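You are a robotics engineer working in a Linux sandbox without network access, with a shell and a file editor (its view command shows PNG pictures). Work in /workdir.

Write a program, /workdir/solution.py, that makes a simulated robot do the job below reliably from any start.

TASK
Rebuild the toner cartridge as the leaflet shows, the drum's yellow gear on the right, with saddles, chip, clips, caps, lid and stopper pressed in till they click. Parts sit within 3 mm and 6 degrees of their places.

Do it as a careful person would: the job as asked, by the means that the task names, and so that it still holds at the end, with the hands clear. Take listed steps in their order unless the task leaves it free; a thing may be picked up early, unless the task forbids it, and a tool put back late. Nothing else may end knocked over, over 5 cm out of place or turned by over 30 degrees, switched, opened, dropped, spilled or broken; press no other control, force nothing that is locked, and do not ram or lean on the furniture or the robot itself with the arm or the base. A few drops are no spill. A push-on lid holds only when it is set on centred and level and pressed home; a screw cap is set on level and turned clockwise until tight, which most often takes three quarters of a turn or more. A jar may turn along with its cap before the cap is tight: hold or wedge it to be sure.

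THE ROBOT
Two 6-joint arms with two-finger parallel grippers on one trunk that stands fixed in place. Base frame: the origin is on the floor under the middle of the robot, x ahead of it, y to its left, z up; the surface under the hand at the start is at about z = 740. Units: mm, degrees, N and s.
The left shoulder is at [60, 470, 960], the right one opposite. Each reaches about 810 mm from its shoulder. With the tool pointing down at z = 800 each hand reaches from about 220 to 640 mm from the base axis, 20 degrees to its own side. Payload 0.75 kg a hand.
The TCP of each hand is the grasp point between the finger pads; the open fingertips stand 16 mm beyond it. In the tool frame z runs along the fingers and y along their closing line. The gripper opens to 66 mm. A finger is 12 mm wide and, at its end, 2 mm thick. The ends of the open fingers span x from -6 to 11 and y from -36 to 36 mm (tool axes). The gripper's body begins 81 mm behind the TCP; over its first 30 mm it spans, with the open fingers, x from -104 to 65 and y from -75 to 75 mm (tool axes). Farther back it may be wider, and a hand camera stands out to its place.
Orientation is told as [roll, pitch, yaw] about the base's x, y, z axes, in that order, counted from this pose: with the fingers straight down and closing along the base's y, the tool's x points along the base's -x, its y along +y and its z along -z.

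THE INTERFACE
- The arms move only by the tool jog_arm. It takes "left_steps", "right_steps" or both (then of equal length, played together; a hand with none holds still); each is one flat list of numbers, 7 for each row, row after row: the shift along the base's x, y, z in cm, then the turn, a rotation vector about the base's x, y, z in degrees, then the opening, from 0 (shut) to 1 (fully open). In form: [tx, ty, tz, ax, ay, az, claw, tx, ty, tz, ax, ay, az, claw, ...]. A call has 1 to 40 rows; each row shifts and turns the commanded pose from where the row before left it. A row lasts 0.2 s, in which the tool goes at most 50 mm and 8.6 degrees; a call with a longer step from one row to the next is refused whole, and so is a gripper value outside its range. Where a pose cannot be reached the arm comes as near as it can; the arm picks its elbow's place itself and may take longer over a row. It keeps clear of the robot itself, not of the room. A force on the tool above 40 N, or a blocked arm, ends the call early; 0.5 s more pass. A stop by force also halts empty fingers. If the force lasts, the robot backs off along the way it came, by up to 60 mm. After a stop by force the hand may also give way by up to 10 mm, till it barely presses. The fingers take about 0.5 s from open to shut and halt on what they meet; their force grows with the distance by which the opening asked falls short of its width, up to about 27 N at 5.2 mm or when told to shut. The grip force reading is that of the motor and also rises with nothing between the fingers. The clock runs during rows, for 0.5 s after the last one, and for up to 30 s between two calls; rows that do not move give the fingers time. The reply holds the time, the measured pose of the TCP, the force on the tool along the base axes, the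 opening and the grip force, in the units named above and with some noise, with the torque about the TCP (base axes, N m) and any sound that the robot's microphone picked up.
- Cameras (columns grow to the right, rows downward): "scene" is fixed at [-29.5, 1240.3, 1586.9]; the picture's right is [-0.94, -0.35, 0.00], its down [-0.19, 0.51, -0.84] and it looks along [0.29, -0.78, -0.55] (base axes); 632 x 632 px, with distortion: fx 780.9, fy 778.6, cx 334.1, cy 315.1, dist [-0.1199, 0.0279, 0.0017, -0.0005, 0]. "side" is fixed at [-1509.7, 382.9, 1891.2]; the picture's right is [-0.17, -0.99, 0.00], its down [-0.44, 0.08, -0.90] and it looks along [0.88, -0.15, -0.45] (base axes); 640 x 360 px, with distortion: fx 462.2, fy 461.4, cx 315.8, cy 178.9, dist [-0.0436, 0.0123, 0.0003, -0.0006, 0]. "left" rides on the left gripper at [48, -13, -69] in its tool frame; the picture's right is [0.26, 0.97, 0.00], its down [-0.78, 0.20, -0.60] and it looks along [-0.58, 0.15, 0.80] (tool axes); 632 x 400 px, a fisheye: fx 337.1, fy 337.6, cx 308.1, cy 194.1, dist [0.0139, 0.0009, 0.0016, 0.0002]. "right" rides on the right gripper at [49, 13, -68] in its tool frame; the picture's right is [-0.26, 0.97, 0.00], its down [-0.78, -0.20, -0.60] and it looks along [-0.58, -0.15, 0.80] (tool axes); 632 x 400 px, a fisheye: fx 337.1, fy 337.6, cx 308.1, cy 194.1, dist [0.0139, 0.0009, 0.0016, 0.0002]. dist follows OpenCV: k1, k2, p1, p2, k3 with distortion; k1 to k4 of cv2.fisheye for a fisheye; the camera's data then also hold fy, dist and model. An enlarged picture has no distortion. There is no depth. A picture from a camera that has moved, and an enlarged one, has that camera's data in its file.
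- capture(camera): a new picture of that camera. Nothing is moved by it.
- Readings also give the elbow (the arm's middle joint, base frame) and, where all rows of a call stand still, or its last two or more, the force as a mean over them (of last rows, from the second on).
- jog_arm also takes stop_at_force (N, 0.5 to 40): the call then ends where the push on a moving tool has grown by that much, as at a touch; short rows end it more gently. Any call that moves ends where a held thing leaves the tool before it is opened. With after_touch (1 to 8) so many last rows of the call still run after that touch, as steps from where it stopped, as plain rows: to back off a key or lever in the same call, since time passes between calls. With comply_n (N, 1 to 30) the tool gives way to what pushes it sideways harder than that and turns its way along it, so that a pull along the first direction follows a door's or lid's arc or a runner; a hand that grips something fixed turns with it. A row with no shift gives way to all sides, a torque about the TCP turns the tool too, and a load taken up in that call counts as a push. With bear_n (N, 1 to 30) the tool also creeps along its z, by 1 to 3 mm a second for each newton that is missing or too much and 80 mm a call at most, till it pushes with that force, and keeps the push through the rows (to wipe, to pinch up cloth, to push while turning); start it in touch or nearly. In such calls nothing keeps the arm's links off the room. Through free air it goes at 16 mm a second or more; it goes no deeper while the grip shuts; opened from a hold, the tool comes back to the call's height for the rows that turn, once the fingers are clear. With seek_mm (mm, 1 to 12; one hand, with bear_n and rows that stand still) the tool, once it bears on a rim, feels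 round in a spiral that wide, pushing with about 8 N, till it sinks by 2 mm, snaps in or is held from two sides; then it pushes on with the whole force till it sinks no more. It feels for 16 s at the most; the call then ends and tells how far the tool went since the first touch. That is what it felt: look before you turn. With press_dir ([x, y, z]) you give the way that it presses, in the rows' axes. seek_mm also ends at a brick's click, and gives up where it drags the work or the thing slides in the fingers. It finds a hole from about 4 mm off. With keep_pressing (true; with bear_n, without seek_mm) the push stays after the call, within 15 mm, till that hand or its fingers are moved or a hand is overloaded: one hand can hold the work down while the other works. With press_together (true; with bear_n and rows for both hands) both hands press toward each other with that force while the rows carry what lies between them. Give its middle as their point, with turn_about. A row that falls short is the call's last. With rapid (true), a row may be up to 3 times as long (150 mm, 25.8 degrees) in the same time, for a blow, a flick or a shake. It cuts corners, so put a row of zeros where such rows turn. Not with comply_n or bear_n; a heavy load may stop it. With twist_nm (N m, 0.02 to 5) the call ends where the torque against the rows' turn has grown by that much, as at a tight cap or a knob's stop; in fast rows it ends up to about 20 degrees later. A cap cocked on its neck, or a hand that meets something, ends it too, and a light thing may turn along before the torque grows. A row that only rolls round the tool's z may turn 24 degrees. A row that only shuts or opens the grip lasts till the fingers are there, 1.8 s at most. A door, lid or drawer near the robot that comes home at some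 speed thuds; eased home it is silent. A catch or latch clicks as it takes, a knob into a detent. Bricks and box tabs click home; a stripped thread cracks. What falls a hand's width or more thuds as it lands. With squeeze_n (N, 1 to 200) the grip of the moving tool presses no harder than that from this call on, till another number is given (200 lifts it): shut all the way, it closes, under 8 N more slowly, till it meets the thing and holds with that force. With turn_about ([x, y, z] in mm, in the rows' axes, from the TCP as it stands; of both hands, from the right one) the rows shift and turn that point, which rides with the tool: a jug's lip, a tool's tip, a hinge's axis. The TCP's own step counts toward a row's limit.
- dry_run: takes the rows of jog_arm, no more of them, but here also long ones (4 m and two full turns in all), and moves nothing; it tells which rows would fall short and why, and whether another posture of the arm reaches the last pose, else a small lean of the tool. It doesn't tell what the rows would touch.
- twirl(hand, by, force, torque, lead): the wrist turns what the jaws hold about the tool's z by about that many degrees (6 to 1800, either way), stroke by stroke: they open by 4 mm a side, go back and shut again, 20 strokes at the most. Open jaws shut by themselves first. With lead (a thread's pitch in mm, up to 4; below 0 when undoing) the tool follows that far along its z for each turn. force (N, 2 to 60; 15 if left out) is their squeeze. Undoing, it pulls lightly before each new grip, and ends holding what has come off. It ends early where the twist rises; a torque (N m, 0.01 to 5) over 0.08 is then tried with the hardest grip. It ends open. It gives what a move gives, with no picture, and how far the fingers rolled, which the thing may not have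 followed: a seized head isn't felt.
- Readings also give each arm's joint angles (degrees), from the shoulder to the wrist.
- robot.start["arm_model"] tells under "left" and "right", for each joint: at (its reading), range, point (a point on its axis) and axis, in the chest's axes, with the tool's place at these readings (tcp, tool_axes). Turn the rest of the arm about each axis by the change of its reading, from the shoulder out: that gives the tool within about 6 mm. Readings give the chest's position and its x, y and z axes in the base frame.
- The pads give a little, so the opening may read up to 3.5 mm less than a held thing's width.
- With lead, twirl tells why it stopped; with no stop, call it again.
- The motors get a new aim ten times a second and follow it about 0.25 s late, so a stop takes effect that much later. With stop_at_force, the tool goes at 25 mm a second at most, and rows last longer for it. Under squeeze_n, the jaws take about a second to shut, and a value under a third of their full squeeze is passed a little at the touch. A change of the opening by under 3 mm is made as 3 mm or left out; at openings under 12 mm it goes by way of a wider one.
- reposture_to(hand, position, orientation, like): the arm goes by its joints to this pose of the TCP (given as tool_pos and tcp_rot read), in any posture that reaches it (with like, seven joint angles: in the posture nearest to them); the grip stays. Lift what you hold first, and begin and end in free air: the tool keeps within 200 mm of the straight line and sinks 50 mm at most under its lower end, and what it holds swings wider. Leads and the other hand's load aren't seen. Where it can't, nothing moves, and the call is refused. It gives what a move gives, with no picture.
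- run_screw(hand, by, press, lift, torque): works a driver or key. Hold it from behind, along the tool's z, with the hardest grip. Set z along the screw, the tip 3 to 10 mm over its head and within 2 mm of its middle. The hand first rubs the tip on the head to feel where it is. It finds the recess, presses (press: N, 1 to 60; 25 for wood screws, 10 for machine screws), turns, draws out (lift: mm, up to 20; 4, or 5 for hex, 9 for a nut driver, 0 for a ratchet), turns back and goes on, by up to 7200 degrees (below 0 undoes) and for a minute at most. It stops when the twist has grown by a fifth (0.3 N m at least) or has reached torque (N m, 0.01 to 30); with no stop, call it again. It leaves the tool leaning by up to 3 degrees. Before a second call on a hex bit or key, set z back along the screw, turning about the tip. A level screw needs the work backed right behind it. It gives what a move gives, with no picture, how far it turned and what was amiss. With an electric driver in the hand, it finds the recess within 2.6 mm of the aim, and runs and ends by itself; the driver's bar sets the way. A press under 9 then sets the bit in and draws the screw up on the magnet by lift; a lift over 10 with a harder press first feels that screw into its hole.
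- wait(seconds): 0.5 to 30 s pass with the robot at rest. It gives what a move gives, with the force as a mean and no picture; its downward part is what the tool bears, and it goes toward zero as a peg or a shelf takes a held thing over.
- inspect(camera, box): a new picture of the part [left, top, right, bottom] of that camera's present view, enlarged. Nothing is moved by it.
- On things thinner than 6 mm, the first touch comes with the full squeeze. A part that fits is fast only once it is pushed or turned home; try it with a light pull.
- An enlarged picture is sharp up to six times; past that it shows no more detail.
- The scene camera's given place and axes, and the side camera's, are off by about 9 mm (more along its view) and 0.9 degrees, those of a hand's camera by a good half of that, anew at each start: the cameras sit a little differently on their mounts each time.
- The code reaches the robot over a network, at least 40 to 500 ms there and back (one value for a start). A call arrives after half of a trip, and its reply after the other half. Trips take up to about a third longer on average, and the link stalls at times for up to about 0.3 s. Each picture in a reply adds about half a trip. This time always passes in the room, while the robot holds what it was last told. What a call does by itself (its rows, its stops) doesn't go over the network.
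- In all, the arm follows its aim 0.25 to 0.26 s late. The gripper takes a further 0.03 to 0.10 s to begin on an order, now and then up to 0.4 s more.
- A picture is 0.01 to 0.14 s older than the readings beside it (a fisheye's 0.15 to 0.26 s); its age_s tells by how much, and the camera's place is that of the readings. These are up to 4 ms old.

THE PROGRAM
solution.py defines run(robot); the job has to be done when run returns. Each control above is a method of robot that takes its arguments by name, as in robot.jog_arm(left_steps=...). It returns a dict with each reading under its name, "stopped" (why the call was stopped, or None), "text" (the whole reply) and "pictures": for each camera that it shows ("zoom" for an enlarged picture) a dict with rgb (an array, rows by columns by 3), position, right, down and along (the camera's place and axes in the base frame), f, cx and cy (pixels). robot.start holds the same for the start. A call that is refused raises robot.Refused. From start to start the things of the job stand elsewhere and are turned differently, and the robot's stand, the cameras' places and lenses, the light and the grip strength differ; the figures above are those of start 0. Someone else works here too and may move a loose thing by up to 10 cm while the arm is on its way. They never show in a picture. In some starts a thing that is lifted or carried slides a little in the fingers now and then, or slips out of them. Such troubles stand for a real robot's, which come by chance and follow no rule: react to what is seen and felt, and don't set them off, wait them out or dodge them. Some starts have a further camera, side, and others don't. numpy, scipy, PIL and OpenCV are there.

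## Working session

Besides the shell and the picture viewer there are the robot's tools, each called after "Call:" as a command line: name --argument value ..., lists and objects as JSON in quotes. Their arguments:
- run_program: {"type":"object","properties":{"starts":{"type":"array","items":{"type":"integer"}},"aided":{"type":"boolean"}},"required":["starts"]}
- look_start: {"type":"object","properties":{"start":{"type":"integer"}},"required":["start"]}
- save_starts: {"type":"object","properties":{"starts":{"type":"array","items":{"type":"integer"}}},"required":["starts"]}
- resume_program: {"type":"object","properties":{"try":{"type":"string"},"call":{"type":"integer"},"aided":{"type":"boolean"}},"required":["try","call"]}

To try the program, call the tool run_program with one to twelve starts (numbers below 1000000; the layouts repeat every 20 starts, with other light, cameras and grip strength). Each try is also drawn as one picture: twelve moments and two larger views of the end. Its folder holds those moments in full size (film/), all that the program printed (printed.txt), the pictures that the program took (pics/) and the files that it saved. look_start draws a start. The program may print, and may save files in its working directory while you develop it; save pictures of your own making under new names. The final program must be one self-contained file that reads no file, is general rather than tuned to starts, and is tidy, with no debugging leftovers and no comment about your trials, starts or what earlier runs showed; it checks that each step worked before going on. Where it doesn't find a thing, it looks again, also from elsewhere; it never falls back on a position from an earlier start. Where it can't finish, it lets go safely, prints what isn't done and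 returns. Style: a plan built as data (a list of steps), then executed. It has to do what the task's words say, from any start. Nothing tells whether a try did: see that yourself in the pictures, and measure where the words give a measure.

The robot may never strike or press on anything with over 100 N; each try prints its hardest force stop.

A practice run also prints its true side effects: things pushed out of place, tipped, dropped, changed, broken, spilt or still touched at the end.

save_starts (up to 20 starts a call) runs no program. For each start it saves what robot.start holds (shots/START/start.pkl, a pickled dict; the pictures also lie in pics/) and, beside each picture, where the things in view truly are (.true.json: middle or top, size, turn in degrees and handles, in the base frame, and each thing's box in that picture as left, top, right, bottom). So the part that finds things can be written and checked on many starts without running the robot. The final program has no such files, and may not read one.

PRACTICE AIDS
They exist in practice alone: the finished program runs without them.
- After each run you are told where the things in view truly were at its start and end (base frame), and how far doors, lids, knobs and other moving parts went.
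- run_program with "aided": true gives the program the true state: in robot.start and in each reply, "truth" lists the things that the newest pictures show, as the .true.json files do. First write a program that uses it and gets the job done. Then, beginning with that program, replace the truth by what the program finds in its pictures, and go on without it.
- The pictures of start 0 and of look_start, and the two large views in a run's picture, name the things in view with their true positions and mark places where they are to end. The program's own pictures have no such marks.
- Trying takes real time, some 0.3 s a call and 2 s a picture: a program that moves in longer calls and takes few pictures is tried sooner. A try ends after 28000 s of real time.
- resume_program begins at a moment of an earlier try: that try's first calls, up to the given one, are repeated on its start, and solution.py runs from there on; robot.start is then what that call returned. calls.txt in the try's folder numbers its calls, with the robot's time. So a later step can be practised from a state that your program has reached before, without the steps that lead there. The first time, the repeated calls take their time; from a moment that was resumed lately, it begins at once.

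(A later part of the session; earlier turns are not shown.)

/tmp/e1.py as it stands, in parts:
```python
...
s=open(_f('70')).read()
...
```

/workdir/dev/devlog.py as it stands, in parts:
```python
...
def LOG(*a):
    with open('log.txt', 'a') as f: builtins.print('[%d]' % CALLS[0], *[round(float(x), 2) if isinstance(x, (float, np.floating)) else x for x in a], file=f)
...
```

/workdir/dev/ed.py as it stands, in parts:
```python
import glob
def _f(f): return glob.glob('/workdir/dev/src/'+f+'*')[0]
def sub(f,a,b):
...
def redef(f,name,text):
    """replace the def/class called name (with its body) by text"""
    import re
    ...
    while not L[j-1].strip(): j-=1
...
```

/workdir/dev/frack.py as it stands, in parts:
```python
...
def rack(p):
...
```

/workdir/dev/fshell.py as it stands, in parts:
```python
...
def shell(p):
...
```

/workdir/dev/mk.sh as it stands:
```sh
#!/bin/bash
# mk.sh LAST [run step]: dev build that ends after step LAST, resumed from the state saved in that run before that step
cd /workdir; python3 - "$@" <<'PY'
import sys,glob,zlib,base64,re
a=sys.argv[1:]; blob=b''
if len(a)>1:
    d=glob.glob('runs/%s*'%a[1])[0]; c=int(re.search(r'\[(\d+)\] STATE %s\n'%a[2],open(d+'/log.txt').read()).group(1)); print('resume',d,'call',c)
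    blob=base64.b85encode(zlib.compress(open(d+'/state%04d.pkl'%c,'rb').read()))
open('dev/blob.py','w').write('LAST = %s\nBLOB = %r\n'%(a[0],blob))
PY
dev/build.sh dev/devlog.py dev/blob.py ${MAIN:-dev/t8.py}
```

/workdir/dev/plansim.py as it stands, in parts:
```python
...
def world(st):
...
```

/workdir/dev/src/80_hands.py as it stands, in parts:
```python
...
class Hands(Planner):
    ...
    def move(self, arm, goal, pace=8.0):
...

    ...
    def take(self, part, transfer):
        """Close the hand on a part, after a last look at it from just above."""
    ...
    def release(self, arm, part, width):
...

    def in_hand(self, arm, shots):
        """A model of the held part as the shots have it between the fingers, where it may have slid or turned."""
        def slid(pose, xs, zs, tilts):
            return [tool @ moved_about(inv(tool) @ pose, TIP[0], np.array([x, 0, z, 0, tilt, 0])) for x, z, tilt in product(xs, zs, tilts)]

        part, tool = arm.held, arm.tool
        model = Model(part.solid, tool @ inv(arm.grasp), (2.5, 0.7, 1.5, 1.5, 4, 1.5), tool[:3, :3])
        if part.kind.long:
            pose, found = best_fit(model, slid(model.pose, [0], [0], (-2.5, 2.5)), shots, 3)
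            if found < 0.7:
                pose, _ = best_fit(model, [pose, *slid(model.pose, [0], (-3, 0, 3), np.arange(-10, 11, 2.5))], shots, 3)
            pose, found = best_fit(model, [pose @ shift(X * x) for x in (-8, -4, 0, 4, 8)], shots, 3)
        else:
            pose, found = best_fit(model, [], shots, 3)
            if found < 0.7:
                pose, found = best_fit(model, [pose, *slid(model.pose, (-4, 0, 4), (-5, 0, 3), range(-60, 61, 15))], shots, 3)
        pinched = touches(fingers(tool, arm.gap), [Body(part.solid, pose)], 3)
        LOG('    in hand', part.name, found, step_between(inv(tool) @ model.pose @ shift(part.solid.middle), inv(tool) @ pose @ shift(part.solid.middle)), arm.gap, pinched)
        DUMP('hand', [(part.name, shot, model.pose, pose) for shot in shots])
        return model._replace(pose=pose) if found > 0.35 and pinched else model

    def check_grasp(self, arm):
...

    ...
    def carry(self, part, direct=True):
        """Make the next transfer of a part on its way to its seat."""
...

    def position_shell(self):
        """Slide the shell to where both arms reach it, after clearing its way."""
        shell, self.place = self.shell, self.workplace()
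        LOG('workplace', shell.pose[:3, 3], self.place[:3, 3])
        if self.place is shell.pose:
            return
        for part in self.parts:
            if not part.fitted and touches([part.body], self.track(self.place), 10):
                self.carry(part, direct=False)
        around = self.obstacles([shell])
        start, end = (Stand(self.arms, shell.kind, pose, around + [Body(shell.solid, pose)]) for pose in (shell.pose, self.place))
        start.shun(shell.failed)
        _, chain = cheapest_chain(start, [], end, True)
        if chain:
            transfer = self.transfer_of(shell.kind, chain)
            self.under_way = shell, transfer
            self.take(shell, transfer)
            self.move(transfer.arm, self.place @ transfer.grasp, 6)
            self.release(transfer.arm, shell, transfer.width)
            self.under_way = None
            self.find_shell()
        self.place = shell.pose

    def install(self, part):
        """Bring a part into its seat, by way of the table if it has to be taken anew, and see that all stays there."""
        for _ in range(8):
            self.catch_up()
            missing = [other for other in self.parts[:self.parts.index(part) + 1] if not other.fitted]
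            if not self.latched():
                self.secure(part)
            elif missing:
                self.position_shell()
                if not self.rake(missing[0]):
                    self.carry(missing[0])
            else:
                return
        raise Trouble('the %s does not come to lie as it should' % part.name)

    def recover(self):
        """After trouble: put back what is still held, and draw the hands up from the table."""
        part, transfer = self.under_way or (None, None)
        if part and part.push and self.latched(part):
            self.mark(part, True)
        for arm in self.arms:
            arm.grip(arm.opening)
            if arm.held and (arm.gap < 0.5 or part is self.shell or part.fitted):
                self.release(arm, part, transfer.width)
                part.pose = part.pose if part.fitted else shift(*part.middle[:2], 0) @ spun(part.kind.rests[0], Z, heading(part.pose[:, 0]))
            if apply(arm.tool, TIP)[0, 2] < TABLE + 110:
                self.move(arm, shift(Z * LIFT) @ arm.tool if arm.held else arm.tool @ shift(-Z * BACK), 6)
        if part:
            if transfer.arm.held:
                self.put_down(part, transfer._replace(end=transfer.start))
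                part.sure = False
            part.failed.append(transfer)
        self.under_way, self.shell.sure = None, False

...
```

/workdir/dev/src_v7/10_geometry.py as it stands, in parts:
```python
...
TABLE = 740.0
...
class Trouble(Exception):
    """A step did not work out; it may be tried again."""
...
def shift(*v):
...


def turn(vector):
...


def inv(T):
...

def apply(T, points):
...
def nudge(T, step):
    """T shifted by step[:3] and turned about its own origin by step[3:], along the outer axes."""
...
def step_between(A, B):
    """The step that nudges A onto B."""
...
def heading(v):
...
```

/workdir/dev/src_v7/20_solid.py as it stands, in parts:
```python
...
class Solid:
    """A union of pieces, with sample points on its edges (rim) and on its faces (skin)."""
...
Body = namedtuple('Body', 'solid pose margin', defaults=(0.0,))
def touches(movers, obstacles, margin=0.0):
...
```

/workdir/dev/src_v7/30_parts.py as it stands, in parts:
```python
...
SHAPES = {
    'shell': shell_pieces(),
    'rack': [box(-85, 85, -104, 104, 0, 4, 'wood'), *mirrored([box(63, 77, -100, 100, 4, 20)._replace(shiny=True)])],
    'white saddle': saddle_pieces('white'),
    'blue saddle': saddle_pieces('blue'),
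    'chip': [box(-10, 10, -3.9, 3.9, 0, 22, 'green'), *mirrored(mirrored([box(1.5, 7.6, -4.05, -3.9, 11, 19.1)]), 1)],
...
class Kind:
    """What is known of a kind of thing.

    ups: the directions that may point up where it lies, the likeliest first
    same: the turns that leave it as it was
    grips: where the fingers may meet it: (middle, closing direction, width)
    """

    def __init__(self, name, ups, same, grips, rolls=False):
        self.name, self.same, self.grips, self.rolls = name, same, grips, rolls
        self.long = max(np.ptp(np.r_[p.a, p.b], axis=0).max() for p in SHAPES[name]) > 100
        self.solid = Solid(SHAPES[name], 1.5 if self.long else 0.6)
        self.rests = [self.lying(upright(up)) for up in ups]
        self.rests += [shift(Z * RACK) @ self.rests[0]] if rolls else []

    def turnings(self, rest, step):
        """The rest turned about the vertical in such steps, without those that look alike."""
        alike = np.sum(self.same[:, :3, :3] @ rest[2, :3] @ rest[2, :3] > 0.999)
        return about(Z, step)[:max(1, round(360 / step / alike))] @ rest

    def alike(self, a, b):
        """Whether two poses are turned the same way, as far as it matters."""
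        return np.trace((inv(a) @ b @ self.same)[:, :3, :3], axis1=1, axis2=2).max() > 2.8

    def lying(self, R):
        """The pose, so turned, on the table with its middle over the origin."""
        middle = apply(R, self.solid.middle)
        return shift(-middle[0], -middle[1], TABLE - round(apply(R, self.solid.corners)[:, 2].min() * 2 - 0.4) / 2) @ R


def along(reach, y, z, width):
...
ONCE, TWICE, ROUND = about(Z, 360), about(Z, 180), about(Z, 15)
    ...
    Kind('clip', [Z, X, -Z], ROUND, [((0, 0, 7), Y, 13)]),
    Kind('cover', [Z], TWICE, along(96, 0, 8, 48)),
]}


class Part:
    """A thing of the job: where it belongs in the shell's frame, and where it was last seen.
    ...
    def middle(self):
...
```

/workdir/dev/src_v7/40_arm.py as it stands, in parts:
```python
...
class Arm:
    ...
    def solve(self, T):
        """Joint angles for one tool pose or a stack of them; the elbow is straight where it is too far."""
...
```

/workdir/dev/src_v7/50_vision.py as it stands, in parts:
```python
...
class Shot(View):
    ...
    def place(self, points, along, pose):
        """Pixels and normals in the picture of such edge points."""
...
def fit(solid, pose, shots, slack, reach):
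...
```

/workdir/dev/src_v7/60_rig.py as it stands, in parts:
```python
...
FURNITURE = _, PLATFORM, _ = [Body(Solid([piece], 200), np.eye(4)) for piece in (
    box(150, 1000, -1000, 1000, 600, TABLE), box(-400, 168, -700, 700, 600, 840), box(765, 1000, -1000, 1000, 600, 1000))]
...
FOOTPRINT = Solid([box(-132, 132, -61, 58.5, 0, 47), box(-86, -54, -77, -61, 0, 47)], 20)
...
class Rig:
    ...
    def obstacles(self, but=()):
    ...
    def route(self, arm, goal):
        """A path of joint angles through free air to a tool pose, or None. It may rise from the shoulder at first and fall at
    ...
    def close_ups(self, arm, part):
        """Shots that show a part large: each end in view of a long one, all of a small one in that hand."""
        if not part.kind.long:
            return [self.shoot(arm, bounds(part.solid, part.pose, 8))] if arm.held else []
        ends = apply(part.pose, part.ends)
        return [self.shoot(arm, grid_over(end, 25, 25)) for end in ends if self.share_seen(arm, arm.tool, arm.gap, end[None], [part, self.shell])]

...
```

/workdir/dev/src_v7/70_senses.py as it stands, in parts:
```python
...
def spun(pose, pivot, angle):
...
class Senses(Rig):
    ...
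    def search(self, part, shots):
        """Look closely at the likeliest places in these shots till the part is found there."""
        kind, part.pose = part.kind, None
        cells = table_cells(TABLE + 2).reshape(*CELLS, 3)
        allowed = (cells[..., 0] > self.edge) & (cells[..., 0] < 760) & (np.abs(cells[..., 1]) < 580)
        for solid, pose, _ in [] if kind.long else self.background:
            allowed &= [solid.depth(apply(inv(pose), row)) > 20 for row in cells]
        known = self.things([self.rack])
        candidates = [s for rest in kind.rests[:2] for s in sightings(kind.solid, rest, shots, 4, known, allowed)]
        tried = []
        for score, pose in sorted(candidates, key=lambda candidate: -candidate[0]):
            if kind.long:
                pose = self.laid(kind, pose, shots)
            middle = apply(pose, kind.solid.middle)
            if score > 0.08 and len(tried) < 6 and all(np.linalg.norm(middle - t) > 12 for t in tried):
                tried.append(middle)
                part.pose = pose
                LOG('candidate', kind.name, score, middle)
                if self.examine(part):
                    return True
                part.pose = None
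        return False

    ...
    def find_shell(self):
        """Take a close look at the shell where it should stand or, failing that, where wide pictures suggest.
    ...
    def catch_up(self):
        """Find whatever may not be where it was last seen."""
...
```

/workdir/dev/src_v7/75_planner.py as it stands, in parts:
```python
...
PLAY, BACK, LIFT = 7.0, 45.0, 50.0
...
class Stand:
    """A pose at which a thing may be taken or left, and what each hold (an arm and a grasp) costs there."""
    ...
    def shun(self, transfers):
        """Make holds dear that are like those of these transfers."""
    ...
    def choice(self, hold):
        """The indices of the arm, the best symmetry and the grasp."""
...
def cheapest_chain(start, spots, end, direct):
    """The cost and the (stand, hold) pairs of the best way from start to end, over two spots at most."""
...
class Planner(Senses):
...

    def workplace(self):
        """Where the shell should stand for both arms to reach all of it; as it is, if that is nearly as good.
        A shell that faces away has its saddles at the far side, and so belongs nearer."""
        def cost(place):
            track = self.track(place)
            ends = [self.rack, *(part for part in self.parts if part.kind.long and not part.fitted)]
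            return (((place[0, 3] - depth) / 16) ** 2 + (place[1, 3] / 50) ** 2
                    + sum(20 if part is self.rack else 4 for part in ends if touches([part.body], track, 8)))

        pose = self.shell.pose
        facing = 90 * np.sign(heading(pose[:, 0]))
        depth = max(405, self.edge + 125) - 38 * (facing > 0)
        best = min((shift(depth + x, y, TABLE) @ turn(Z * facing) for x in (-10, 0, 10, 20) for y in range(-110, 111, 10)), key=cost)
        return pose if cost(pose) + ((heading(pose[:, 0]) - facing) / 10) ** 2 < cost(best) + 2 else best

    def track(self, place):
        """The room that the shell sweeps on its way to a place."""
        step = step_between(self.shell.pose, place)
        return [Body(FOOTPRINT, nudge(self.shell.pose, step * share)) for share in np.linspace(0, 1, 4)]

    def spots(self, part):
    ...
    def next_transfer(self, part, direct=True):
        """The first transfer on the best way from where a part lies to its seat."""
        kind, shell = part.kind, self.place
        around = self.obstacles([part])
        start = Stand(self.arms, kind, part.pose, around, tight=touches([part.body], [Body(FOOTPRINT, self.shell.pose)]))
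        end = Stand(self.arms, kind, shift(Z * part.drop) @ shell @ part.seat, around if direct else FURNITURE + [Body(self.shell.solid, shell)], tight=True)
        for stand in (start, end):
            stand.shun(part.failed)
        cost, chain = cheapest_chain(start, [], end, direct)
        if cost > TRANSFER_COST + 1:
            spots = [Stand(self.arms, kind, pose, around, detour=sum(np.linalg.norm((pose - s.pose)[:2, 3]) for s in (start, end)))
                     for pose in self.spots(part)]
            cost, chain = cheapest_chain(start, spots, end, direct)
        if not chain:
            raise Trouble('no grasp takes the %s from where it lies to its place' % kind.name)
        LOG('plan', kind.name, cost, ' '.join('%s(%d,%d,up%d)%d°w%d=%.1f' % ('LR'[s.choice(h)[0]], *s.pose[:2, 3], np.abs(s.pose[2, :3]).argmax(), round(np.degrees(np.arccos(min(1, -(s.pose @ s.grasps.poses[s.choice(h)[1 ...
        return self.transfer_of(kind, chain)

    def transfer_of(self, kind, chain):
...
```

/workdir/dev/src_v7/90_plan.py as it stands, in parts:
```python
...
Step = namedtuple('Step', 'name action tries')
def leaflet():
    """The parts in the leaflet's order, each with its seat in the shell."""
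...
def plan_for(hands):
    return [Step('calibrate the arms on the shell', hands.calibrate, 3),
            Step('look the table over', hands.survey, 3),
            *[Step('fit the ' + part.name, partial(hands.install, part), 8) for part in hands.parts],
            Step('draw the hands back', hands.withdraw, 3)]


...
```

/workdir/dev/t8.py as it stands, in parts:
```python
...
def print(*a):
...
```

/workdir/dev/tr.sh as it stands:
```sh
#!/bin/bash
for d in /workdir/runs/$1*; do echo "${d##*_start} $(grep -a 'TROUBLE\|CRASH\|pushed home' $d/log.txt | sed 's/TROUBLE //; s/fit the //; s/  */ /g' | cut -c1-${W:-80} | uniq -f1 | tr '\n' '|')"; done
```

```bash
cd /workdir; export OMP_NUM_THREADS=1 OPENBLAS_NUM_THREADS=1; python3 - <<'E'
exec(open('/workdir/dev/ed.py').read())
# auger: searched only after the leaflet is outlined
sub('30',"""        self.solid = Solid(SHAPES[name], 1.5 if self.long else 0.6)
""","""        self.striking = self.long and SHAPES[name][0].paint != 'white'
        self.solid = Solid(SHAPES[name], 1.5 if self.long else 0.6)
""")
sub('30',"""    grips: where the fingers may meet it: (middle, closing direction, width)
""","""    grips: where the fingers may meet it: (middle, closing direction, width)
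    striking: whether it is large and dark or coloured enough not to be taken for a piece of the leaflet
""")
sub('70',"""            if part.kind.long:
                self.search(part, shots)
        self.outline""","""            if part.kind.striking:
                self.search(part, shots)
        self.outline""")
sub('70',"""            if not part.kind.long:
                self.search(part, shots)""","""            if not part.kind.striking:
                self.search(part, shots)""")
sub('70',"[] if kind.long else self.background","[] if kind.striking else self.background")
redef('70','laid','''    def share_on_rack(self, pose):
        """How much of a roller's length is over the rack."""
        local = apply(inv(self.rack.pose) @ pose, np.outer(np.linspace(-110, 110, 11), X))
        return (np.abs(local[:, :2]) < (87, 106)).all(1).mean()

    def settled(self, kind, pose):
        """How a thing is likeliest to lie when it has come down from this pose."""
        rest = kind.rests[int(kind.rolls and self.share_on_rack(pose) > 0)]
        return shift(*apply(pose, kind.solid.middle)[:2], 0) @ turn(Z * heading(pose[:, 0])) @ rest

    def laid(self, kind, pose, shots):
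        """Fit a long part to wide shots. A roller lies on the rack or on the table, or leans from one to the other."""
        if kind.rolls:
            pose, _ = fit(kind.solid, pose, shots, (8, 8, 6, 3, 3, 3), 8)
            if 0 < self.share_on_rack(pose) < 0.5:
                return pose
        return fit(kind.solid, self.settled(kind, pose), shots, (8, 8, 0.1, 0.05, 0.05, 3), 8)[0]
''')
sub('75',"""        if not chain:
            raise Trouble('no grasp""","""        if not chain:
            part.pose, part.sure = None, False
            raise Trouble('no grasp""")
redef('75','track','''    def track(self, place):
        """The room that the shell takes on its way to a place: it slides there, unless it is lifted to be turned round."""
        step = step_between(self.shell.pose, place)
        return [Body(FOOTPRINT, nudge(self.shell.pose, step * share)) for share in np.linspace(0, 1, 4 if abs(step[5]) < 90 else 2)]
''')
sub('30',"""    Kind('cover', [Z], TWICE, along(96, 0, 8, 48)),
]}
""","""    Kind('cover', [Z], TWICE, along(96, 0, 8, 48)),
]}
# The shell slides by any of its walls, but hangs level only from the middle of its divider.
HANGING_SHELL = Kind('shell', [Z], ONCE, along(9, 21.1, 28, 2))
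""")
redef('80','carry','''    def convey(self, part, transfer):
        """Lift a thing and leave it in its seat or on the table."""
        self.under_way = part, transfer
        self.take(part, transfer)
        self.move(transfer.arm, shift(Z * LIFT) @ transfer.arm.tool, 6)
        self.check_grasp(transfer.arm)
        (self.insert if transfer.final else self.put_down)(part, transfer)
        self.under_way = None

    def drag(self, part, transfer):
        """Slide a thing over the table."""
        self.under_way = part, transfer
        self.take(part, transfer)
        self.move(transfer.arm, transfer.end @ transfer.grasp, 6)
        self.release(transfer.arm, part, transfer.width)
        self.under_way = None
''')
redef('80','position_shell','''    def bring_shell(self, place, kind, means):
        """Clear the shell's way to a place and take it there by these means, if a hand can."""
        shell, self.place = self.shell, place
        for part in self.parts:
            if not part.fitted and touches([part.body], self.track(place), 10):
                self.convey(part, self.next_transfer(part, direct=False))
        around = self.obstacles([shell])
        start, end = (Stand(self.arms, kind, pose, around + [Body(shell.solid, pose)]) for pose in (shell.pose, place))
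        start.shun(shell.failed)
        cost, chain = cheapest_chain(start, [], end, True)
        LOG('bring shell', cost, shell.pose[:3, 3], place[:3, 3], [s.choice(h) for s, h in chain])
        if chain:
            means(shell, self.transfer_of(kind, chain)._replace(final=False))
            self.find_shell()
        self.place = shell.pose

    def position_shell(self):
        """Have the shell where both arms reach it."""
        self.place = self.workplace()
        if self.place is not self.shell.pose:
            self.bring_shell(self.place, self.shell.kind, self.drag)

    def turn_shell(self):
        """Turn a shell that faces away, so that its left and right are those of the leaflet."""
        self.catch_up()
        if heading(self.shell.pose[:, 0]) > 0:
            self.position_shell()
            self.bring_shell(spun(self.shell.pose, self.shell.middle, 180), HANGING_SHELL, self.convey)
''')
sub('80',"""                    self.carry(missing[0])""","""                    self.convey(missing[0], self.next_transfer(missing[0]))""")
sub('80',"""            if arm.held and (arm.gap < 0.5 or part is self.shell or part.fitted):
                self.release(arm, part, transfer.width)
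                part.pose = part.pose if part.fitted else shift(*part.middle[:2], 0) @ spun(part.kind.rests[0], Z, heading(part.pose[:, 0]))
""","""            if arm.held and (arm.gap < 0.5 or part.fitted or part is self.shell and (arm.tool @ inv(arm.grasp))[2, 3] < TABLE + 5):
                self.release(arm, part, transfer.width)
                part.pose = part.pose if part.fitted else self.settled(part.kind, part.pose)
""")
sub('90',"""            *[Step('fit the '""","""            Step('turn the shell to face the robot', hands.turn_shell, 6),
            *[Step('fit the '""")
E
grep -n "carry" dev/src/*.py dev/*.py | cut -c1-140; cat dev/plansim.py | head -50; cat dev/smoke.py
```

```text
dev/t10.py:49:        while not p.fitted: r.carry(p); r.place = r.shell.pose
exec(open('/workdir/dev/lib.py').read())
class Fake: pass
def world(st):
    rb=Fake(); rb.start=pickle.load(open(f'/workdir/shots/{st%20}/start.pkl','rb'))
    r=Hands(rb,leaflet()); r.edge={16:196,0:246,7:248,10:244,11:244,14:298,18:292,2:250,1:200,3:294}.get(st) or min(295,min(t['centre'][0] for t in truth(st))-15); 
    for a in r.arms: a.reading=a.solve(r.parking(a))
    rng=np.random.default_rng(st)
    for t in truth(st):
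        n=NAME.get(t['name'],t['name']); k=KINDS[n]; c=np.array(t['centre'])
        rest=k.rests[0] if k.long or t['tilt']==0 and n in('clip','stopper') or t['tilt']==90 else k.rests[1]
        if k.rolls and c[2]>760: rest=shift(0,0,16)@rest
        P=shift(c[0],c[1],0)@turn(Z*t['yaw'])@rest
        if n=='shell': r.shell.pose=P
        else: next(p for p in r.parts if p.name==n and p.pose is None).pose=P
        if n=='auger': r.rack.pose=shift(c[0]+26*np.cos(np.radians(t['yaw']+90)),c[1]+26*np.sin(np.radians(t['yaw']+90)),TABLE)@turn(Z*t['yaw'])
    x=max(r.shell.middle[0]+105,660); y=r.shell.middle[1]; r.background=[Body(Solid([prism(1,y-200,y+200,[(x-10,TABLE),(900,TABLE),(900,990),(x+40,990)])],200),np.eye(4))]
    return r
if __name__=='__main__':
  for st in map(int,sys.argv[1:]):
    r=world(st); t0=time.time(); W=r.place=r.workplace(); print('==',st,r.edge,r.shell.pose[:3,3],W[:3,3])
    try:
        for p in r.parts:
            if touches([p.body],r.track(W),8): p.pose=r.next_transfer(p,False).end
        print('drag',cheapest_chain(Stand(r.arms,r.shell.kind,r.shell.pose,r.obstacles([r.shell])),[],Stand(r.arms,r.shell.kind,W,r.obstacles([r.shell])),True)[0]); r.shell.pose=W
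        for p in r.parts:
            for _ in range(4):
                t=r.next_transfer(p); p.pose=t.end
                if t.final: r.mark(p,True); break
    except Trouble as e: print('TROUBLE',e)
    print('time',time.time()-t0)
"""Run solution.py against a stub robot with perfect kinematics and constant pictures; also list undefined names."""
import pickle,runpy,os,sys,numpy as np,symtable,builtins,time
from scipy.spatial.transform import Rotation as R
src=open('/workdir/solution.py').read(); top=symtable.symtable(src,'s','exec'); G={s.get_name() for s in top.get_symbols() if s.is_assigned() or s.is_imported() or s.is_namespace()}|set(dir(builtins))
def walk(t):
    for s in t.get_symbols():
        if s.is_global() and s.is_referenced() and s.get_name() not in G: print('UNDEFINED',s.get_name(),'in',t.get_name())
    for c in t.get_children(): walk(c)
walk(top)
import re
for a in sorted(set(re.findall(r'self\.(\w+)\(',src))):
    if not re.search(r'def %s\('%a,src): print('no method',a)
class Stub:
    class Refused(Exception): pass
    def __init__(s): s.start=pickle.load(open('/workdir/shots/0/start.pkl','rb')); s.now=dict(s.start,stopped=None,text=''); s.n=0
    def jog_arm(s,**k):
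        s.now=dict(s.now)
        for h in('left','right'):
            for r in np.reshape(k.get(h+'_steps',[]),(-1,7)):
                s.now[h+'_tool_pos']=np.array(s.now[h+'_tool_pos'])+r[:3]*10
                s.now[h+'_tcp_rot']=(R.from_rotvec(r[3:6],degrees=True)*R.from_euler('xyz',s.now[h+'_tcp_rot'],degrees=True)).as_euler('xyz',degrees=True); s.now[h+'_finger_gap']=r[6]*66
        return s.now
    def capture(s,camera): return s.now
    def inspect(s,camera,box): return dict(s.now,pictures=dict(zoom=s.now['pictures'][camera]))
os.makedirs('/tmp/smoke',exist_ok=True); os.chdir('/tmp/smoke'); os.system('rm -f *')
if len(sys.argv)<2: runpy.run_path('/workdir/solution.py')['run'](Stub()); os.system('tail -n 5 log.txt')
```

```bash
cd /workdir; export OMP_NUM_THREADS=1 OPENBLAS_NUM_THREADS=1; cat > dev/t_q.py <<'E'
import sys; sys.argv=['x']
exec(open('/workdir/dev/plansim.py').read())
for st in (10,18):
    r=world(st)
    def conv(part,t): 
        part.pose=t.end
        if part is r.shell: print('  q', t.arm.hand, t.arm.solve(t.start@t.grasp), t.arm.solve(t.end@t.grasp), t.grasp[:3,3]); t.arm.reading=t.arm.solve(shift(Z*LIFT)@t.start@t.grasp); t.arm.held,t.arm.grasp,t.arm.gap,t.arm.opening=part,t.grasp,1,0; print('  route',r.route(t.arm,shift(Z*LIFT)@t.end@t.grasp) is not None); t.arm.held=None; part.pose=t.end
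    r.convey=conv; r.drag=lambda p,t: setattr(p,'pose',t.end); r.find_shell=r.catch_up=lambda:None
    r.turn_shell(); print(r.shell.pose[:3,3],heading(r.shell.pose[:,0])); r.position_shell()
E
python3 dev/t_q.py | cut -c1-170; dev/mk.sh 3; python3 dev/smoke.py x
```

```text
plan chip 7.5 L(359,33,up1)0°w20=0.2 L(261,-25,up1)0°w20=0.4 R(261,-25,up1)45°w20=1.9 R(302,-195,up2)45°w20=1.3 R(302,-195,up2)0°w20=0.3 R(436,-69,up2)0°w20=0.4
plan stopper 2.28 R(389,-138,up2)0°w16=0.1 R(377,-180,up2)0°w16=0.2 R(377,-180,up2)15°w16=0.3 R(328,85,up2)15°w16=0.2
plan cap 3.25 R(325,97,up2)22°w12=0.4 R(272,-195,up2)22°w12=0.6 R(272,-195,up2)0°w52=0.5 R(375,-127,up2)0°w52=0.2
plan cap 3.19 L(335,-88,up2)22°w12=0.4 L(362,195,up2)22°w12=0.6 L(362,195,up2)0°w52=0.4 L(375,127,up2)0°w52=0.2
plan clip 2.06 R(361,-17,up2)0°w13=0.1 R(527,-165,up2)0°w13=0.2 R(527,-165,up2)0°w13=0.2 R(415,-112,up2)0°w13=0.1
plan clip 2.17 R(299,-115,up2)0°w13=0.1 R(272,-90,up2)0°w13=0.2 L(272,-90,up2)15°w13=0.3 L(415,112,up2)15°w13=0.2
bring shell 0.44 [502.01  48.75 740.  ] [367.   0. 740.] [(np.int64(0), np.int64(0), np.int64(338)), (np.int64(0), np.int64(0), np.int64(338))]
plan lid 2.14 R(465,-265,up2)0°w14=0.1 R(437,-255,up2)0°w14=0.2 R(437,-255,up2)7°w14=0.2 R(424,0,up2)7°w14=0.2
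bring shell 0.32 [367.   0. 740.] [385.8  -0.  740. ] [(np.int64(0), np.int64(0), np.int64(335)), (np.int64(0), np.int64(0), np.int64(335))]
  q left [ 59.79  57.26  51.85  -3.86  77.41 -29.15] [ 52.3   57.01  52.36   5.06  64.78 140.38] [ 4.98 21.1  35.54]
      fits route 785.4 6 6
  route True
[385.8  -0.  740. ] -90.00000000000001
plan chip 5.44 R(451,-86,up1)45°w20=2.0 R(440,-195,up2)45°w20=1.4 R(440,-195,up2)0°w20=0.2 R(448,-69,up2)0°w20=0.4
plan white saddle 6.14 L(325,139,up0)0°w14=0.1 L(337,186,up0)0°w14=0.2 L(337,186,up0)45°w14=1.9 L(406,-108,up2)45°w14=2.5
plan blue saddle 7.78 L(465,120,up0)0°w14=0.1 L(382,186,up0)0°w14=0.1 R(382,186,up0)45°w14=3.6 R(406,108,up2)45°w14=2.5
plan cap 5.34 L(347,76,up0)0°w52=0.1 L(338,249,up0)0°w52=0.3 L(338,249,up0)38°w52=1.3 L(387,-127,up2)52°w52=2.1
plan cap 5.57 R(386,-6,up0)0°w52=0.3 R(385,-236,up0)0°w52=0.3 R(385,-236,up0)38°w52=1.3 R(387,127,up2)52°w52=2.1
plan clip 2.1 R(333,-100,up2)0°w13=0.1 R(365,-300,up2)0°w13=0.3 R(365,-300,up2)0°w13=0.3 R(427,-112,up2)0°w13=0.1
plan clip 4.11 R(431,-134,up2)0°w13=0.1 R(425,-165,up2)0°w13=0.2 R(425,-165,up2)38°w13=0.9 R(427,112,up2)38°w13=1.4
bring shell 1.8 [568.67 -11.15 740.  ] [379.   0. 740.] [(np.int64(0), np.int64(0), np.int64(553)), (np.int64(0), np.int64(0), np.int64(553))]
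bring shell 0.74 [379.   0. 740.] [397.8  -0.  740. ] [(np.int64(0), np.int64(0), np.int64(335)), (np.int64(0), np.int64(0), np.int64(335))]
  q left [ 58.76  59.    48.36  -3.95  79.09 -30.27] [ 51.36  59.1   48.15   5.08  66.96 139.6 ] [ 4.98 21.1  35.54]
      fits route 785.4 6 6
  route True
[397.8  -0.  740. ] -90.00000000000001
2087 solution.py
```

```bash
cd /workdir; export OMP_NUM_THREADS=1 OPENBLAS_NUM_THREADS=1; python3 - <<'E'
exec(open('/workdir/dev/ed.py').read())
redef('75','workplace','''    def workplace(self):
        """Where the shell should stand for both arms to reach all of it, facing the robot as in the leaflet;
        as it is, if that is nearly as good."""
        def cost(place):
            track = self.track(place)
            ends = [self.rack, *(part for part in self.parts if part.kind.long and not part.fitted)]
            return (((place[0, 3] - depth) / 16) ** 2 + (place[1, 3] / 50) ** 2 + ((heading(place[:, 0]) + 90) / 10) ** 2
                    + sum(20 if part is self.rack else 4 for part in ends if touches([part.body], track, 8)))

        depth = max(405, self.edge + 125)
        best = min((shift(depth + x, y, TABLE) @ turn(Z * -90) for x in (-10, 0, 10, 20) for y in range(-110, 111, 10)), key=cost)
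        return self.shell.pose if cost(self.shell.pose) < cost(best) + 2 else best
''')
redef('75','track','''    def stopover(self, place):
        """Where the shell slides on its way to a place: right there, or to where it is lifted and turned round."""
        return place if place[:, 0] @ self.shell.pose[:, 0] > 0 else spun(place, place[:3, 3], 180)

    def track(self, place):
        """The room that the shell takes on its way to a place."""
        step = step_between(self.shell.pose, self.stopover(place))
        return [Body(FOOTPRINT, pose) for pose in (*(nudge(self.shell.pose, step * share) for share in np.linspace(0, 1, 4)), place)]
''')
redef('80','bring_shell','''    def bring_shell(self, place, kind, means):
        """Take the shell to a place by these means, if a hand can."""
        shell, around = self.shell, self.obstacles([self.shell])
        start, end = (Stand(self.arms, kind, pose, around + [Body(shell.solid, pose)]) for pose in (shell.pose, place))
        start.shun(shell.failed)
        cost, chain = cheapest_chain(start, [], end, True)
        LOG('bring shell', cost, shell.pose[:3, 3], place[:3, 3])
        if chain:
            means(shell, self.transfer_of(kind, chain)._replace(final=False))
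            self.find_shell()
''')
redef('80','position_shell','''    def position_shell(self):
        """Have the shell at its workplace, after clearing its way."""
        self.place = self.workplace()
        if self.place is not self.shell.pose:
            for part in self.parts:
                if not part.fitted and touches([part.body], self.track(self.place), 10):
                    self.convey(part, self.next_transfer(part, direct=False))
            stopover = self.stopover(self.place)
            self.bring_shell(stopover, self.shell.kind, self.drag)
            if stopover is not self.place:
                self.bring_shell(self.place, HANGING_SHELL, self.convey)
            self.place = self.shell.pose
''')
redef('80','turn_shell','')
sub('90',"""            Step('turn the shell to face the robot', hands.turn_shell, 6),
""","")
E
cat > dev/t_q.py <<'E'
import sys; sys.argv=['x']
exec(open('/workdir/dev/plansim.py').read())
LOG=lambda *a:None
r=world(18)
for p in r.parts: p.pose=None
r.rack.pose=None
for piv in (0,-9.4,10):
  print('pivot',piv)
  for depth in (395,405,415,425,435,445):
    out=[]
    for y in (0,10,20,30,50):
        P=shift(depth,y,TABLE)@turn(Z*-90); S=spun(P,apply(P,Y*piv),180)
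        s,e=(Stand(r.arms,HANGING_SHELL,q,FURNITURE+[Body(r.shell.solid,q)]) for q in (S,P))
        out.append(round(float(cheapest_chain(s,[],e,True)[0]),1))
    print(depth,out)
E
python3 dev/t_q.py | cut -c1-170; grep -n -B2 -A3 "def install" dev/src/80*
```

```text
pivot 0
395 [1.0, 0.4, 0.1, 0.0, 0.0]
405 [1.8, 0.8, 0.3, 0.1, 0.0]
415 [3.2, 1.5, 0.6, 0.2, 0.0]
425 [inf, 2.8, 1.3, 0.5, 0.1]
435 [inf, inf, 2.4, 1.1, 0.2]
445 [inf, inf, inf, 2.2, 0.4]
pivot -9.4
395 [0.6, 0.2, 0.1, 0.0, 0.0]
405 [1.2, 0.5, 0.2, 0.1, 0.0]
415 [2.1, 0.9, 0.3, 0.1, 0.0]
425 [3.6, 1.7, 0.7, 0.3, 0.0]
435 [inf, 3.0, 1.4, 0.6, 0.1]
445 [inf, inf, 2.7, 1.3, 0.2]
pivot 10
395 [1.7, 0.7, 0.2, 0.1, 0.0]
405 [3.0, 1.4, 0.6, 0.2, 0.0]
415 [inf, 2.6, 1.2, 0.5, 0.0]
425 [inf, 4.5, 2.2, 1.0, 0.1]
435 [inf, inf, 4.1, 2.0, 0.4]
445 [inf, inf, inf, 3.7, 0.9]
358-            self.place = self.shell.pose
359-
360:    def install(self, part):
361-        """Bring a part into its seat, by way of the table if it has to be taken anew, and see that all stays there."""
362-        for _ in range(8):
363-            self.catch_up()
```

```bash
cd /workdir; export OMP_NUM_THREADS=1 OPENBLAS_NUM_THREADS=1; python3 - <<'E'
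exec(open('/workdir/dev/ed.py').read())
redef('75','workplace','''    def workplace(self):
        """Where the shell should stand for both arms to reach all of it, facing the robot as in the leaflet;
        as it is, if that is nearly as good. One that has to be turned round goes a little toward the arm that will do so."""
        def cost(place):
            track = self.track(place)
            ends = [self.rack, *(part for part in self.parts if part.kind.long and not part.fitted)]
            return (((place[0, 3] - depth) / 16) ** 2 + ((abs(place[1, 3]) - aside) / 50) ** 2 + ((heading(place[:, 0]) + 90) / 10) ** 2
                    + sum(20 if part is self.rack else 4 for part in ends if touches([part.body], track, 8)))

        pose = self.shell.pose
        depth, aside = max(405, self.edge + 125), 30 * (heading(pose[:, 0]) > 0)
        best = min((shift(depth + x, y, TABLE) @ turn(Z * -90) for x in (-10, 0, 10, 20) for y in range(-110, 111, 10)), key=cost)
        return pose if cost(pose) < cost(best) + 2 else best
''')
sub('75',"spun(place, place[:3, 3], 180)","spun(place, apply(place, self.shell.solid.middle), 180)")
E
cat > dev/t_q.py <<'E'
import sys; sys.argv=['x']
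exec(open('/workdir/dev/plansim.py').read())
for st in (10,18):
    r=world(st)
    r.convey=r.drag=lambda p,t: setattr(p,'pose',t.end); r.find_shell=r.catch_up=lambda:None
    r.position_shell(); print(r.shell.pose[:3,3],heading(r.shell.pose[:,0])); r.position_shell()
E
python3 dev/t_q.py | cut -c1-170; dev/mk.sh 2; python3 dev/smoke.py x
```

```text
plan chip 7.34 L(359,33,up1)0°w20=0.2 L(321,205,up1)0°w20=0.4 L(321,205,up1)45°w20=1.9 L(332,210,up2)45°w20=1.3 L(332,210,up2)0°w20=0.2 L(335,99,up2)0°w20=0.4
plan cap 2.31 L(325,97,up2)0°w52=0.1 L(392,225,up2)0°w52=0.2 L(392,225,up2)0°w52=0.4 L(396,157,up2)0°w52=0.2
plan cap 2.3 R(335,-88,up2)0°w52=0.1 R(287,-30,up2)0°w52=0.2 R(287,-30,up2)0°w52=0.4 R(396,-97,up2)0°w52=0.2
plan clip 2.16 L(361,-17,up2)7°w13=0.1 L(332,270,up2)7°w13=0.3 L(332,270,up2)0°w13=0.3 L(356,142,up2)0°w13=0.1
bring shell 0.44 [502.01  48.75 740.  ] [386.2  30.  740. ]
bring shell 0.07 [386.2  30.  740. ] [405.  30. 740.]
[405.  30. 740.] -90.0
plan chip 5.81 L(451,-86,up1)38°w20=1.3 L(380,150,up2)53°w20=2.5 L(380,150,up2)0°w20=0.2 L(347,39,up2)0°w20=0.4
plan blue saddle 6.53 L(465,120,up0)0°w14=0.1 L(430,170,up0)0°w14=0.2 L(430,170,up0)45°w14=2.0 L(389,-138,up2)45°w14=2.8
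plan cap 5.19 L(347,76,up0)0°w52=0.1 L(340,191,up0)0°w52=0.2 L(340,191,up0)38°w52=1.1 L(408,97,up2)52°w52=2.3
plan cap 5.43 R(386,-6,up0)0°w52=0.3 R(443,-204,up0)0°w52=0.2 R(443,-204,up0)38°w52=1.2 R(408,-157,up2)52°w52=2.3
plan clip 2.6 L(333,-100,up2)23°w13=0.3 L(515,150,up2)22°w13=0.5 L(515,150,up2)0°w13=0.3 L(368,82,up2)0°w13=0.1
plan clip 1.94 R(431,-134,up2)0°w13=0.1 R(380,-255,up2)0°w13=0.2 R(380,-255,up2)0°w13=0.2 R(368,-142,up2)0°w13=0.1
bring shell 1.67 [568.67 -11.15 740.  ] [398.2 -30.  740. ]
bring shell 0.15 [398.2 -30.  740. ] [417. -30. 740.]
[417. -30. 740.] -90.0
2084 solution.py
```

Call:
run_program --starts '[90,118]'

```text
start 90: the program ran to its end; ended at 1168 s after 324 calls; force stops 0; side effects: none; picture: runs/048_start90/film.png
truly, at the start (base frame, mm): cartridge shell middle [510.0, 46.0, 763.0], turned 73.0 degrees; charge roller middle [441.0, 409.0, 762.0], turned -109.0 degrees; toner auger middle [490.0, 392.0, 763.0], turned -109.0 degrees; developer roller middle [539.0, 376.0, 763.0], turned -109.0 degrees; imaging drum middle [589.0, 359.0, 768.0], turned -109.0 degrees; drum wiper middle [272.0, 136.0, 746.0], turned -88.0 degrees; drum cover middle [663.0, -308.0, 745.0], turned 167.0 degrees; white roller saddle middle [462.0, 223.0, 746.0], turned -90.0 degrees; wiper clip middle [361.0, -17.0, 746.0], turned 93.0 degrees; bearing cap middle [325.0, 97.0, 750.0], turned -3.0 degrees; blue roller saddle middle [497.0, 223.0, 747.0], turned -61.0 degrees; wiper clip middle [299.0, -115.0, 746.0], turned 170.0 degrees; bearing cap middle [335.0, -88.0, 750.0], turned 5.0 degrees; counter chip middle [367.0, 26.0, 744.0], turned -135.0 degrees; hopper lid middle [465.0, -265.0, 750.0], turned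 -91.0 degrees; hopper stopper middle [389.0, -138.0, 750.0], turned -108.0 degrees
truly, at the end (base frame, mm): cartridge shell middle [398.0, 29.0, 763.0], turned -90.0 degrees; charge roller middle [441.0, 409.0, 762.0], turned -109.0 degrees; toner auger middle [490.0, 392.0, 763.0], turned -109.0 degrees; developer roller middle [539.0, 376.0, 763.0], turned -109.0 degrees; imaging drum middle [589.0, 359.0, 768.0], turned -109.0 degrees; drum wiper middle [272.0, 136.0, 746.0], turned -88.0 degrees; drum cover middle [663.0, -308.0, 745.0], turned 167.0 degrees; white roller saddle middle [462.0, 223.0, 746.0], turned -90.0 degrees; wiper clip middle [272.0, -165.0, 746.0], turned 75.0 degrees; bearing cap middle [395.0, 224.0, 750.0], turned 0.0 degrees; blue roller saddle middle [497.0, 223.0, 747.0], turned -61.0 degrees; wiper clip middle [299.0, -115.0, 746.0], turned 170.0 degrees; bearing cap middle [274.0, -30.0, 750.0], turned 0.0 degrees; counter chip middle [339.0, 99.0, 755.0], turned 90.0 degrees; hopper lid middle [465.0, -265.0, 750.0], turned -91.0 degrees; hopper stopper middle [389.0, -138.0, 750.0], turned -108.0 degrees
The cartridge is rebuilt.

start 118: the program ran to its end; ended at 1382 s after 341 calls; force stops 0; side effects: none; picture: runs/048_start118/film.png
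truly, at the start (base frame, mm): cartridge shell middle [578.0, -10.0, 763.0], turned 98.0 degrees; charge roller middle [413.0, 284.0, 762.0], turned -69.0 degrees; toner auger middle [461.0, 303.0, 763.0], turned -69.0 degrees; developer roller middle [510.0, 322.0, 763.0], turned -69.0 degrees; imaging drum middle [584.0, 409.0, 756.0], turned 92.0 degrees; drum wiper middle [421.0, -350.0, 746.0], turned -106.0 degrees; drum cover middle [626.0, -325.0, 745.0], turned -97.0 degrees; white roller saddle middle [330.0, 134.0, 746.0], turned 129.0 degrees; wiper clip middle [333.0, -100.0, 746.0], turned -159.0 degrees; bearing cap middle [357.0, 75.0, 746.0], turned 171.0 degrees; blue roller saddle middle [469.0, 127.0, 746.0], turned -118.0 degrees; wiper clip middle [431.0, -133.0, 746.0], turned 37.0 degrees; bearing cap middle [384.0, 3.0, 746.0], turned -75.0 degrees; counter chip middle [443.0, -80.0, 744.0], turned 52.0 degrees; hopper lid middle [505.0, -316.0, 750.0], turned -89.0 degrees; hopper stopper middle [324.0, -189.0, 750.0], turned -30.0 degrees
truly, at the end (base frame, mm): cartridge shell middle [412.0, -25.0, 763.0], turned -91.0 degrees; charge roller middle [413.0, 284.0, 762.0], turned -69.0 degrees; toner auger middle [461.0, 303.0, 763.0], turned -69.0 degrees; developer roller middle [510.0, 322.0, 763.0], turned -69.0 degrees; imaging drum middle [584.0, 409.0, 756.0], turned 92.0 degrees; drum wiper middle [421.0, -350.0, 746.0], turned -106.0 degrees; drum cover middle [626.0, -325.0, 745.0], turned -97.0 degrees; white roller saddle middle [330.0, 134.0, 746.0], turned 129.0 degrees; wiper clip middle [382.0, -328.0, 746.0], turned -162.0 degrees; bearing cap middle [431.0, 152.0, 746.0], turned 44.0 degrees; blue roller saddle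 middle [386.0, 152.0, 746.0], turned -158.0 degrees; wiper clip middle [444.0, -192.0, 746.0], turned 32.0 degrees; bearing cap middle [353.0, -268.0, 750.0], turned 45.0 degrees; counter chip middle [354.0, 46.0, 755.0], turned 90.0 degrees; hopper lid middle [505.0, -316.0, 750.0], turned -89.0 degrees; hopper stopper middle [324.0, -189.0, 750.0], turned -30.0 degrees
The cartridge is rebuilt.
```

```bash
cd /workdir; for r in 048_start90 048_start118; do grep -a -A16 "bring shell" runs/$r/log.txt | grep -av "matches\|fits" | cut -c1-130 | head -24; done; dev/tr.sh 048
```

```text
[224] bring shell 0.42 [496.96  49.4  740.  ] [386.2  30.  740. ]
[229]   last look shell 1.05 [ 1.1   0.82  0.07  0.2  -0.12 -0.15]
[229]   take shell left 15 [ 1.07  0.85 -0.    0.2  -0.12 -0.15]
[232]     approach 3 0.56
[233]     close in -0.16 [ 0.54  1.05 -0.15]
[234]     gripped 2.7 3 [ 0.85  0.9  -0.27 -0.37 -0.14 -0.08]
[241] find shell 0.58 [ 0.36 -0.22 -0.41  0.54 -0.78  0.06]
[241] bring shell 0.08 [391.33  29.93 740.  ] [405.  30. 740.]
[243]   last look shell 1.09 [-0.56  0.28 -0.53  0.3  -0.07  0.02]
[243]   take shell left 14 [-0.6   0.09 -0.55  0.3  -0.07  0.02]
[246]     approach 3 0.81
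[248]     close in 0.17 [ 0.07 -1.62 -0.05]
[249]     gripped 2.7 2 [-0.04 -1.33 -0.67 -0.16 -0.01 -0.03]
[251]     in hand shell 0.7 [-0.37 -0.68  0.58 -1.46  0.22 -0.39] 2.7 True
[255]     in hand shell 0.6 [ 0.09 -0.02 -0.11  0.21 -0.13  0.06] 2.7 True
[260] bring shell 1.56 [563.21 -12.98 740.  ] [398.2 -30.  740. ]
[264]   last look shell 1.21 [ 1.15  0.5  -0.02 -0.03  0.17 -0.1 ]
[264]   take shell left 15 [ 1.27  0.62  0.15 -0.03  0.17 -0.1 ]
[265]     approach 1 0.8
[266]     close in -0.08 [-0.25  0.36 -0.32]
[267]     gripped 2.6 3 [-0.57 -0.43 -0.13 -0.08  0.02  0.26]
[275] find shell 0.68 [-1.45 -0.36 -0.22 -0.09  0.3   0.46]
[275] bring shell 0.14 [399.16 -30.2  740.  ] [417. -30. 740.]
[280]   last look shell 1.18 [ 1.22 -0.51  0.94 -0.02  0.1   0.2 ]
[280]   take shell right 14 [ 1.29 -0.56  0.98 -0.02  0.1   0.2 ]
[281]     approach 1 0.64
[282]     close in 0.53 [-1.05  2.24  0.24]
[283]     gripped 2.6 2 [-1.07  1.97  0.03  0.31 -0.12  0.19]
[285]     in hand shell 0.78 [-0.24  0.35  0.42  0.17 -0.22 -0.06] 2.6 True
[289]     in hand shell 0.79 [ 0.03 -0.05 -0.05  0.01  0.05  0.  ] 2.6 True
[290]     approach 1 0.68
118 
90 
```

```bash
cd /workdir; python3 - <<'E'
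exec(open('/workdir/dev/ed.py').read())
sub('30',"along(9, 21.1, 28, 2))","along(9, 21.1, 28, 2.7))")
E
dev/mk.sh 17; python3 dev/smoke.py x
```

```text
2084 solution.py
```

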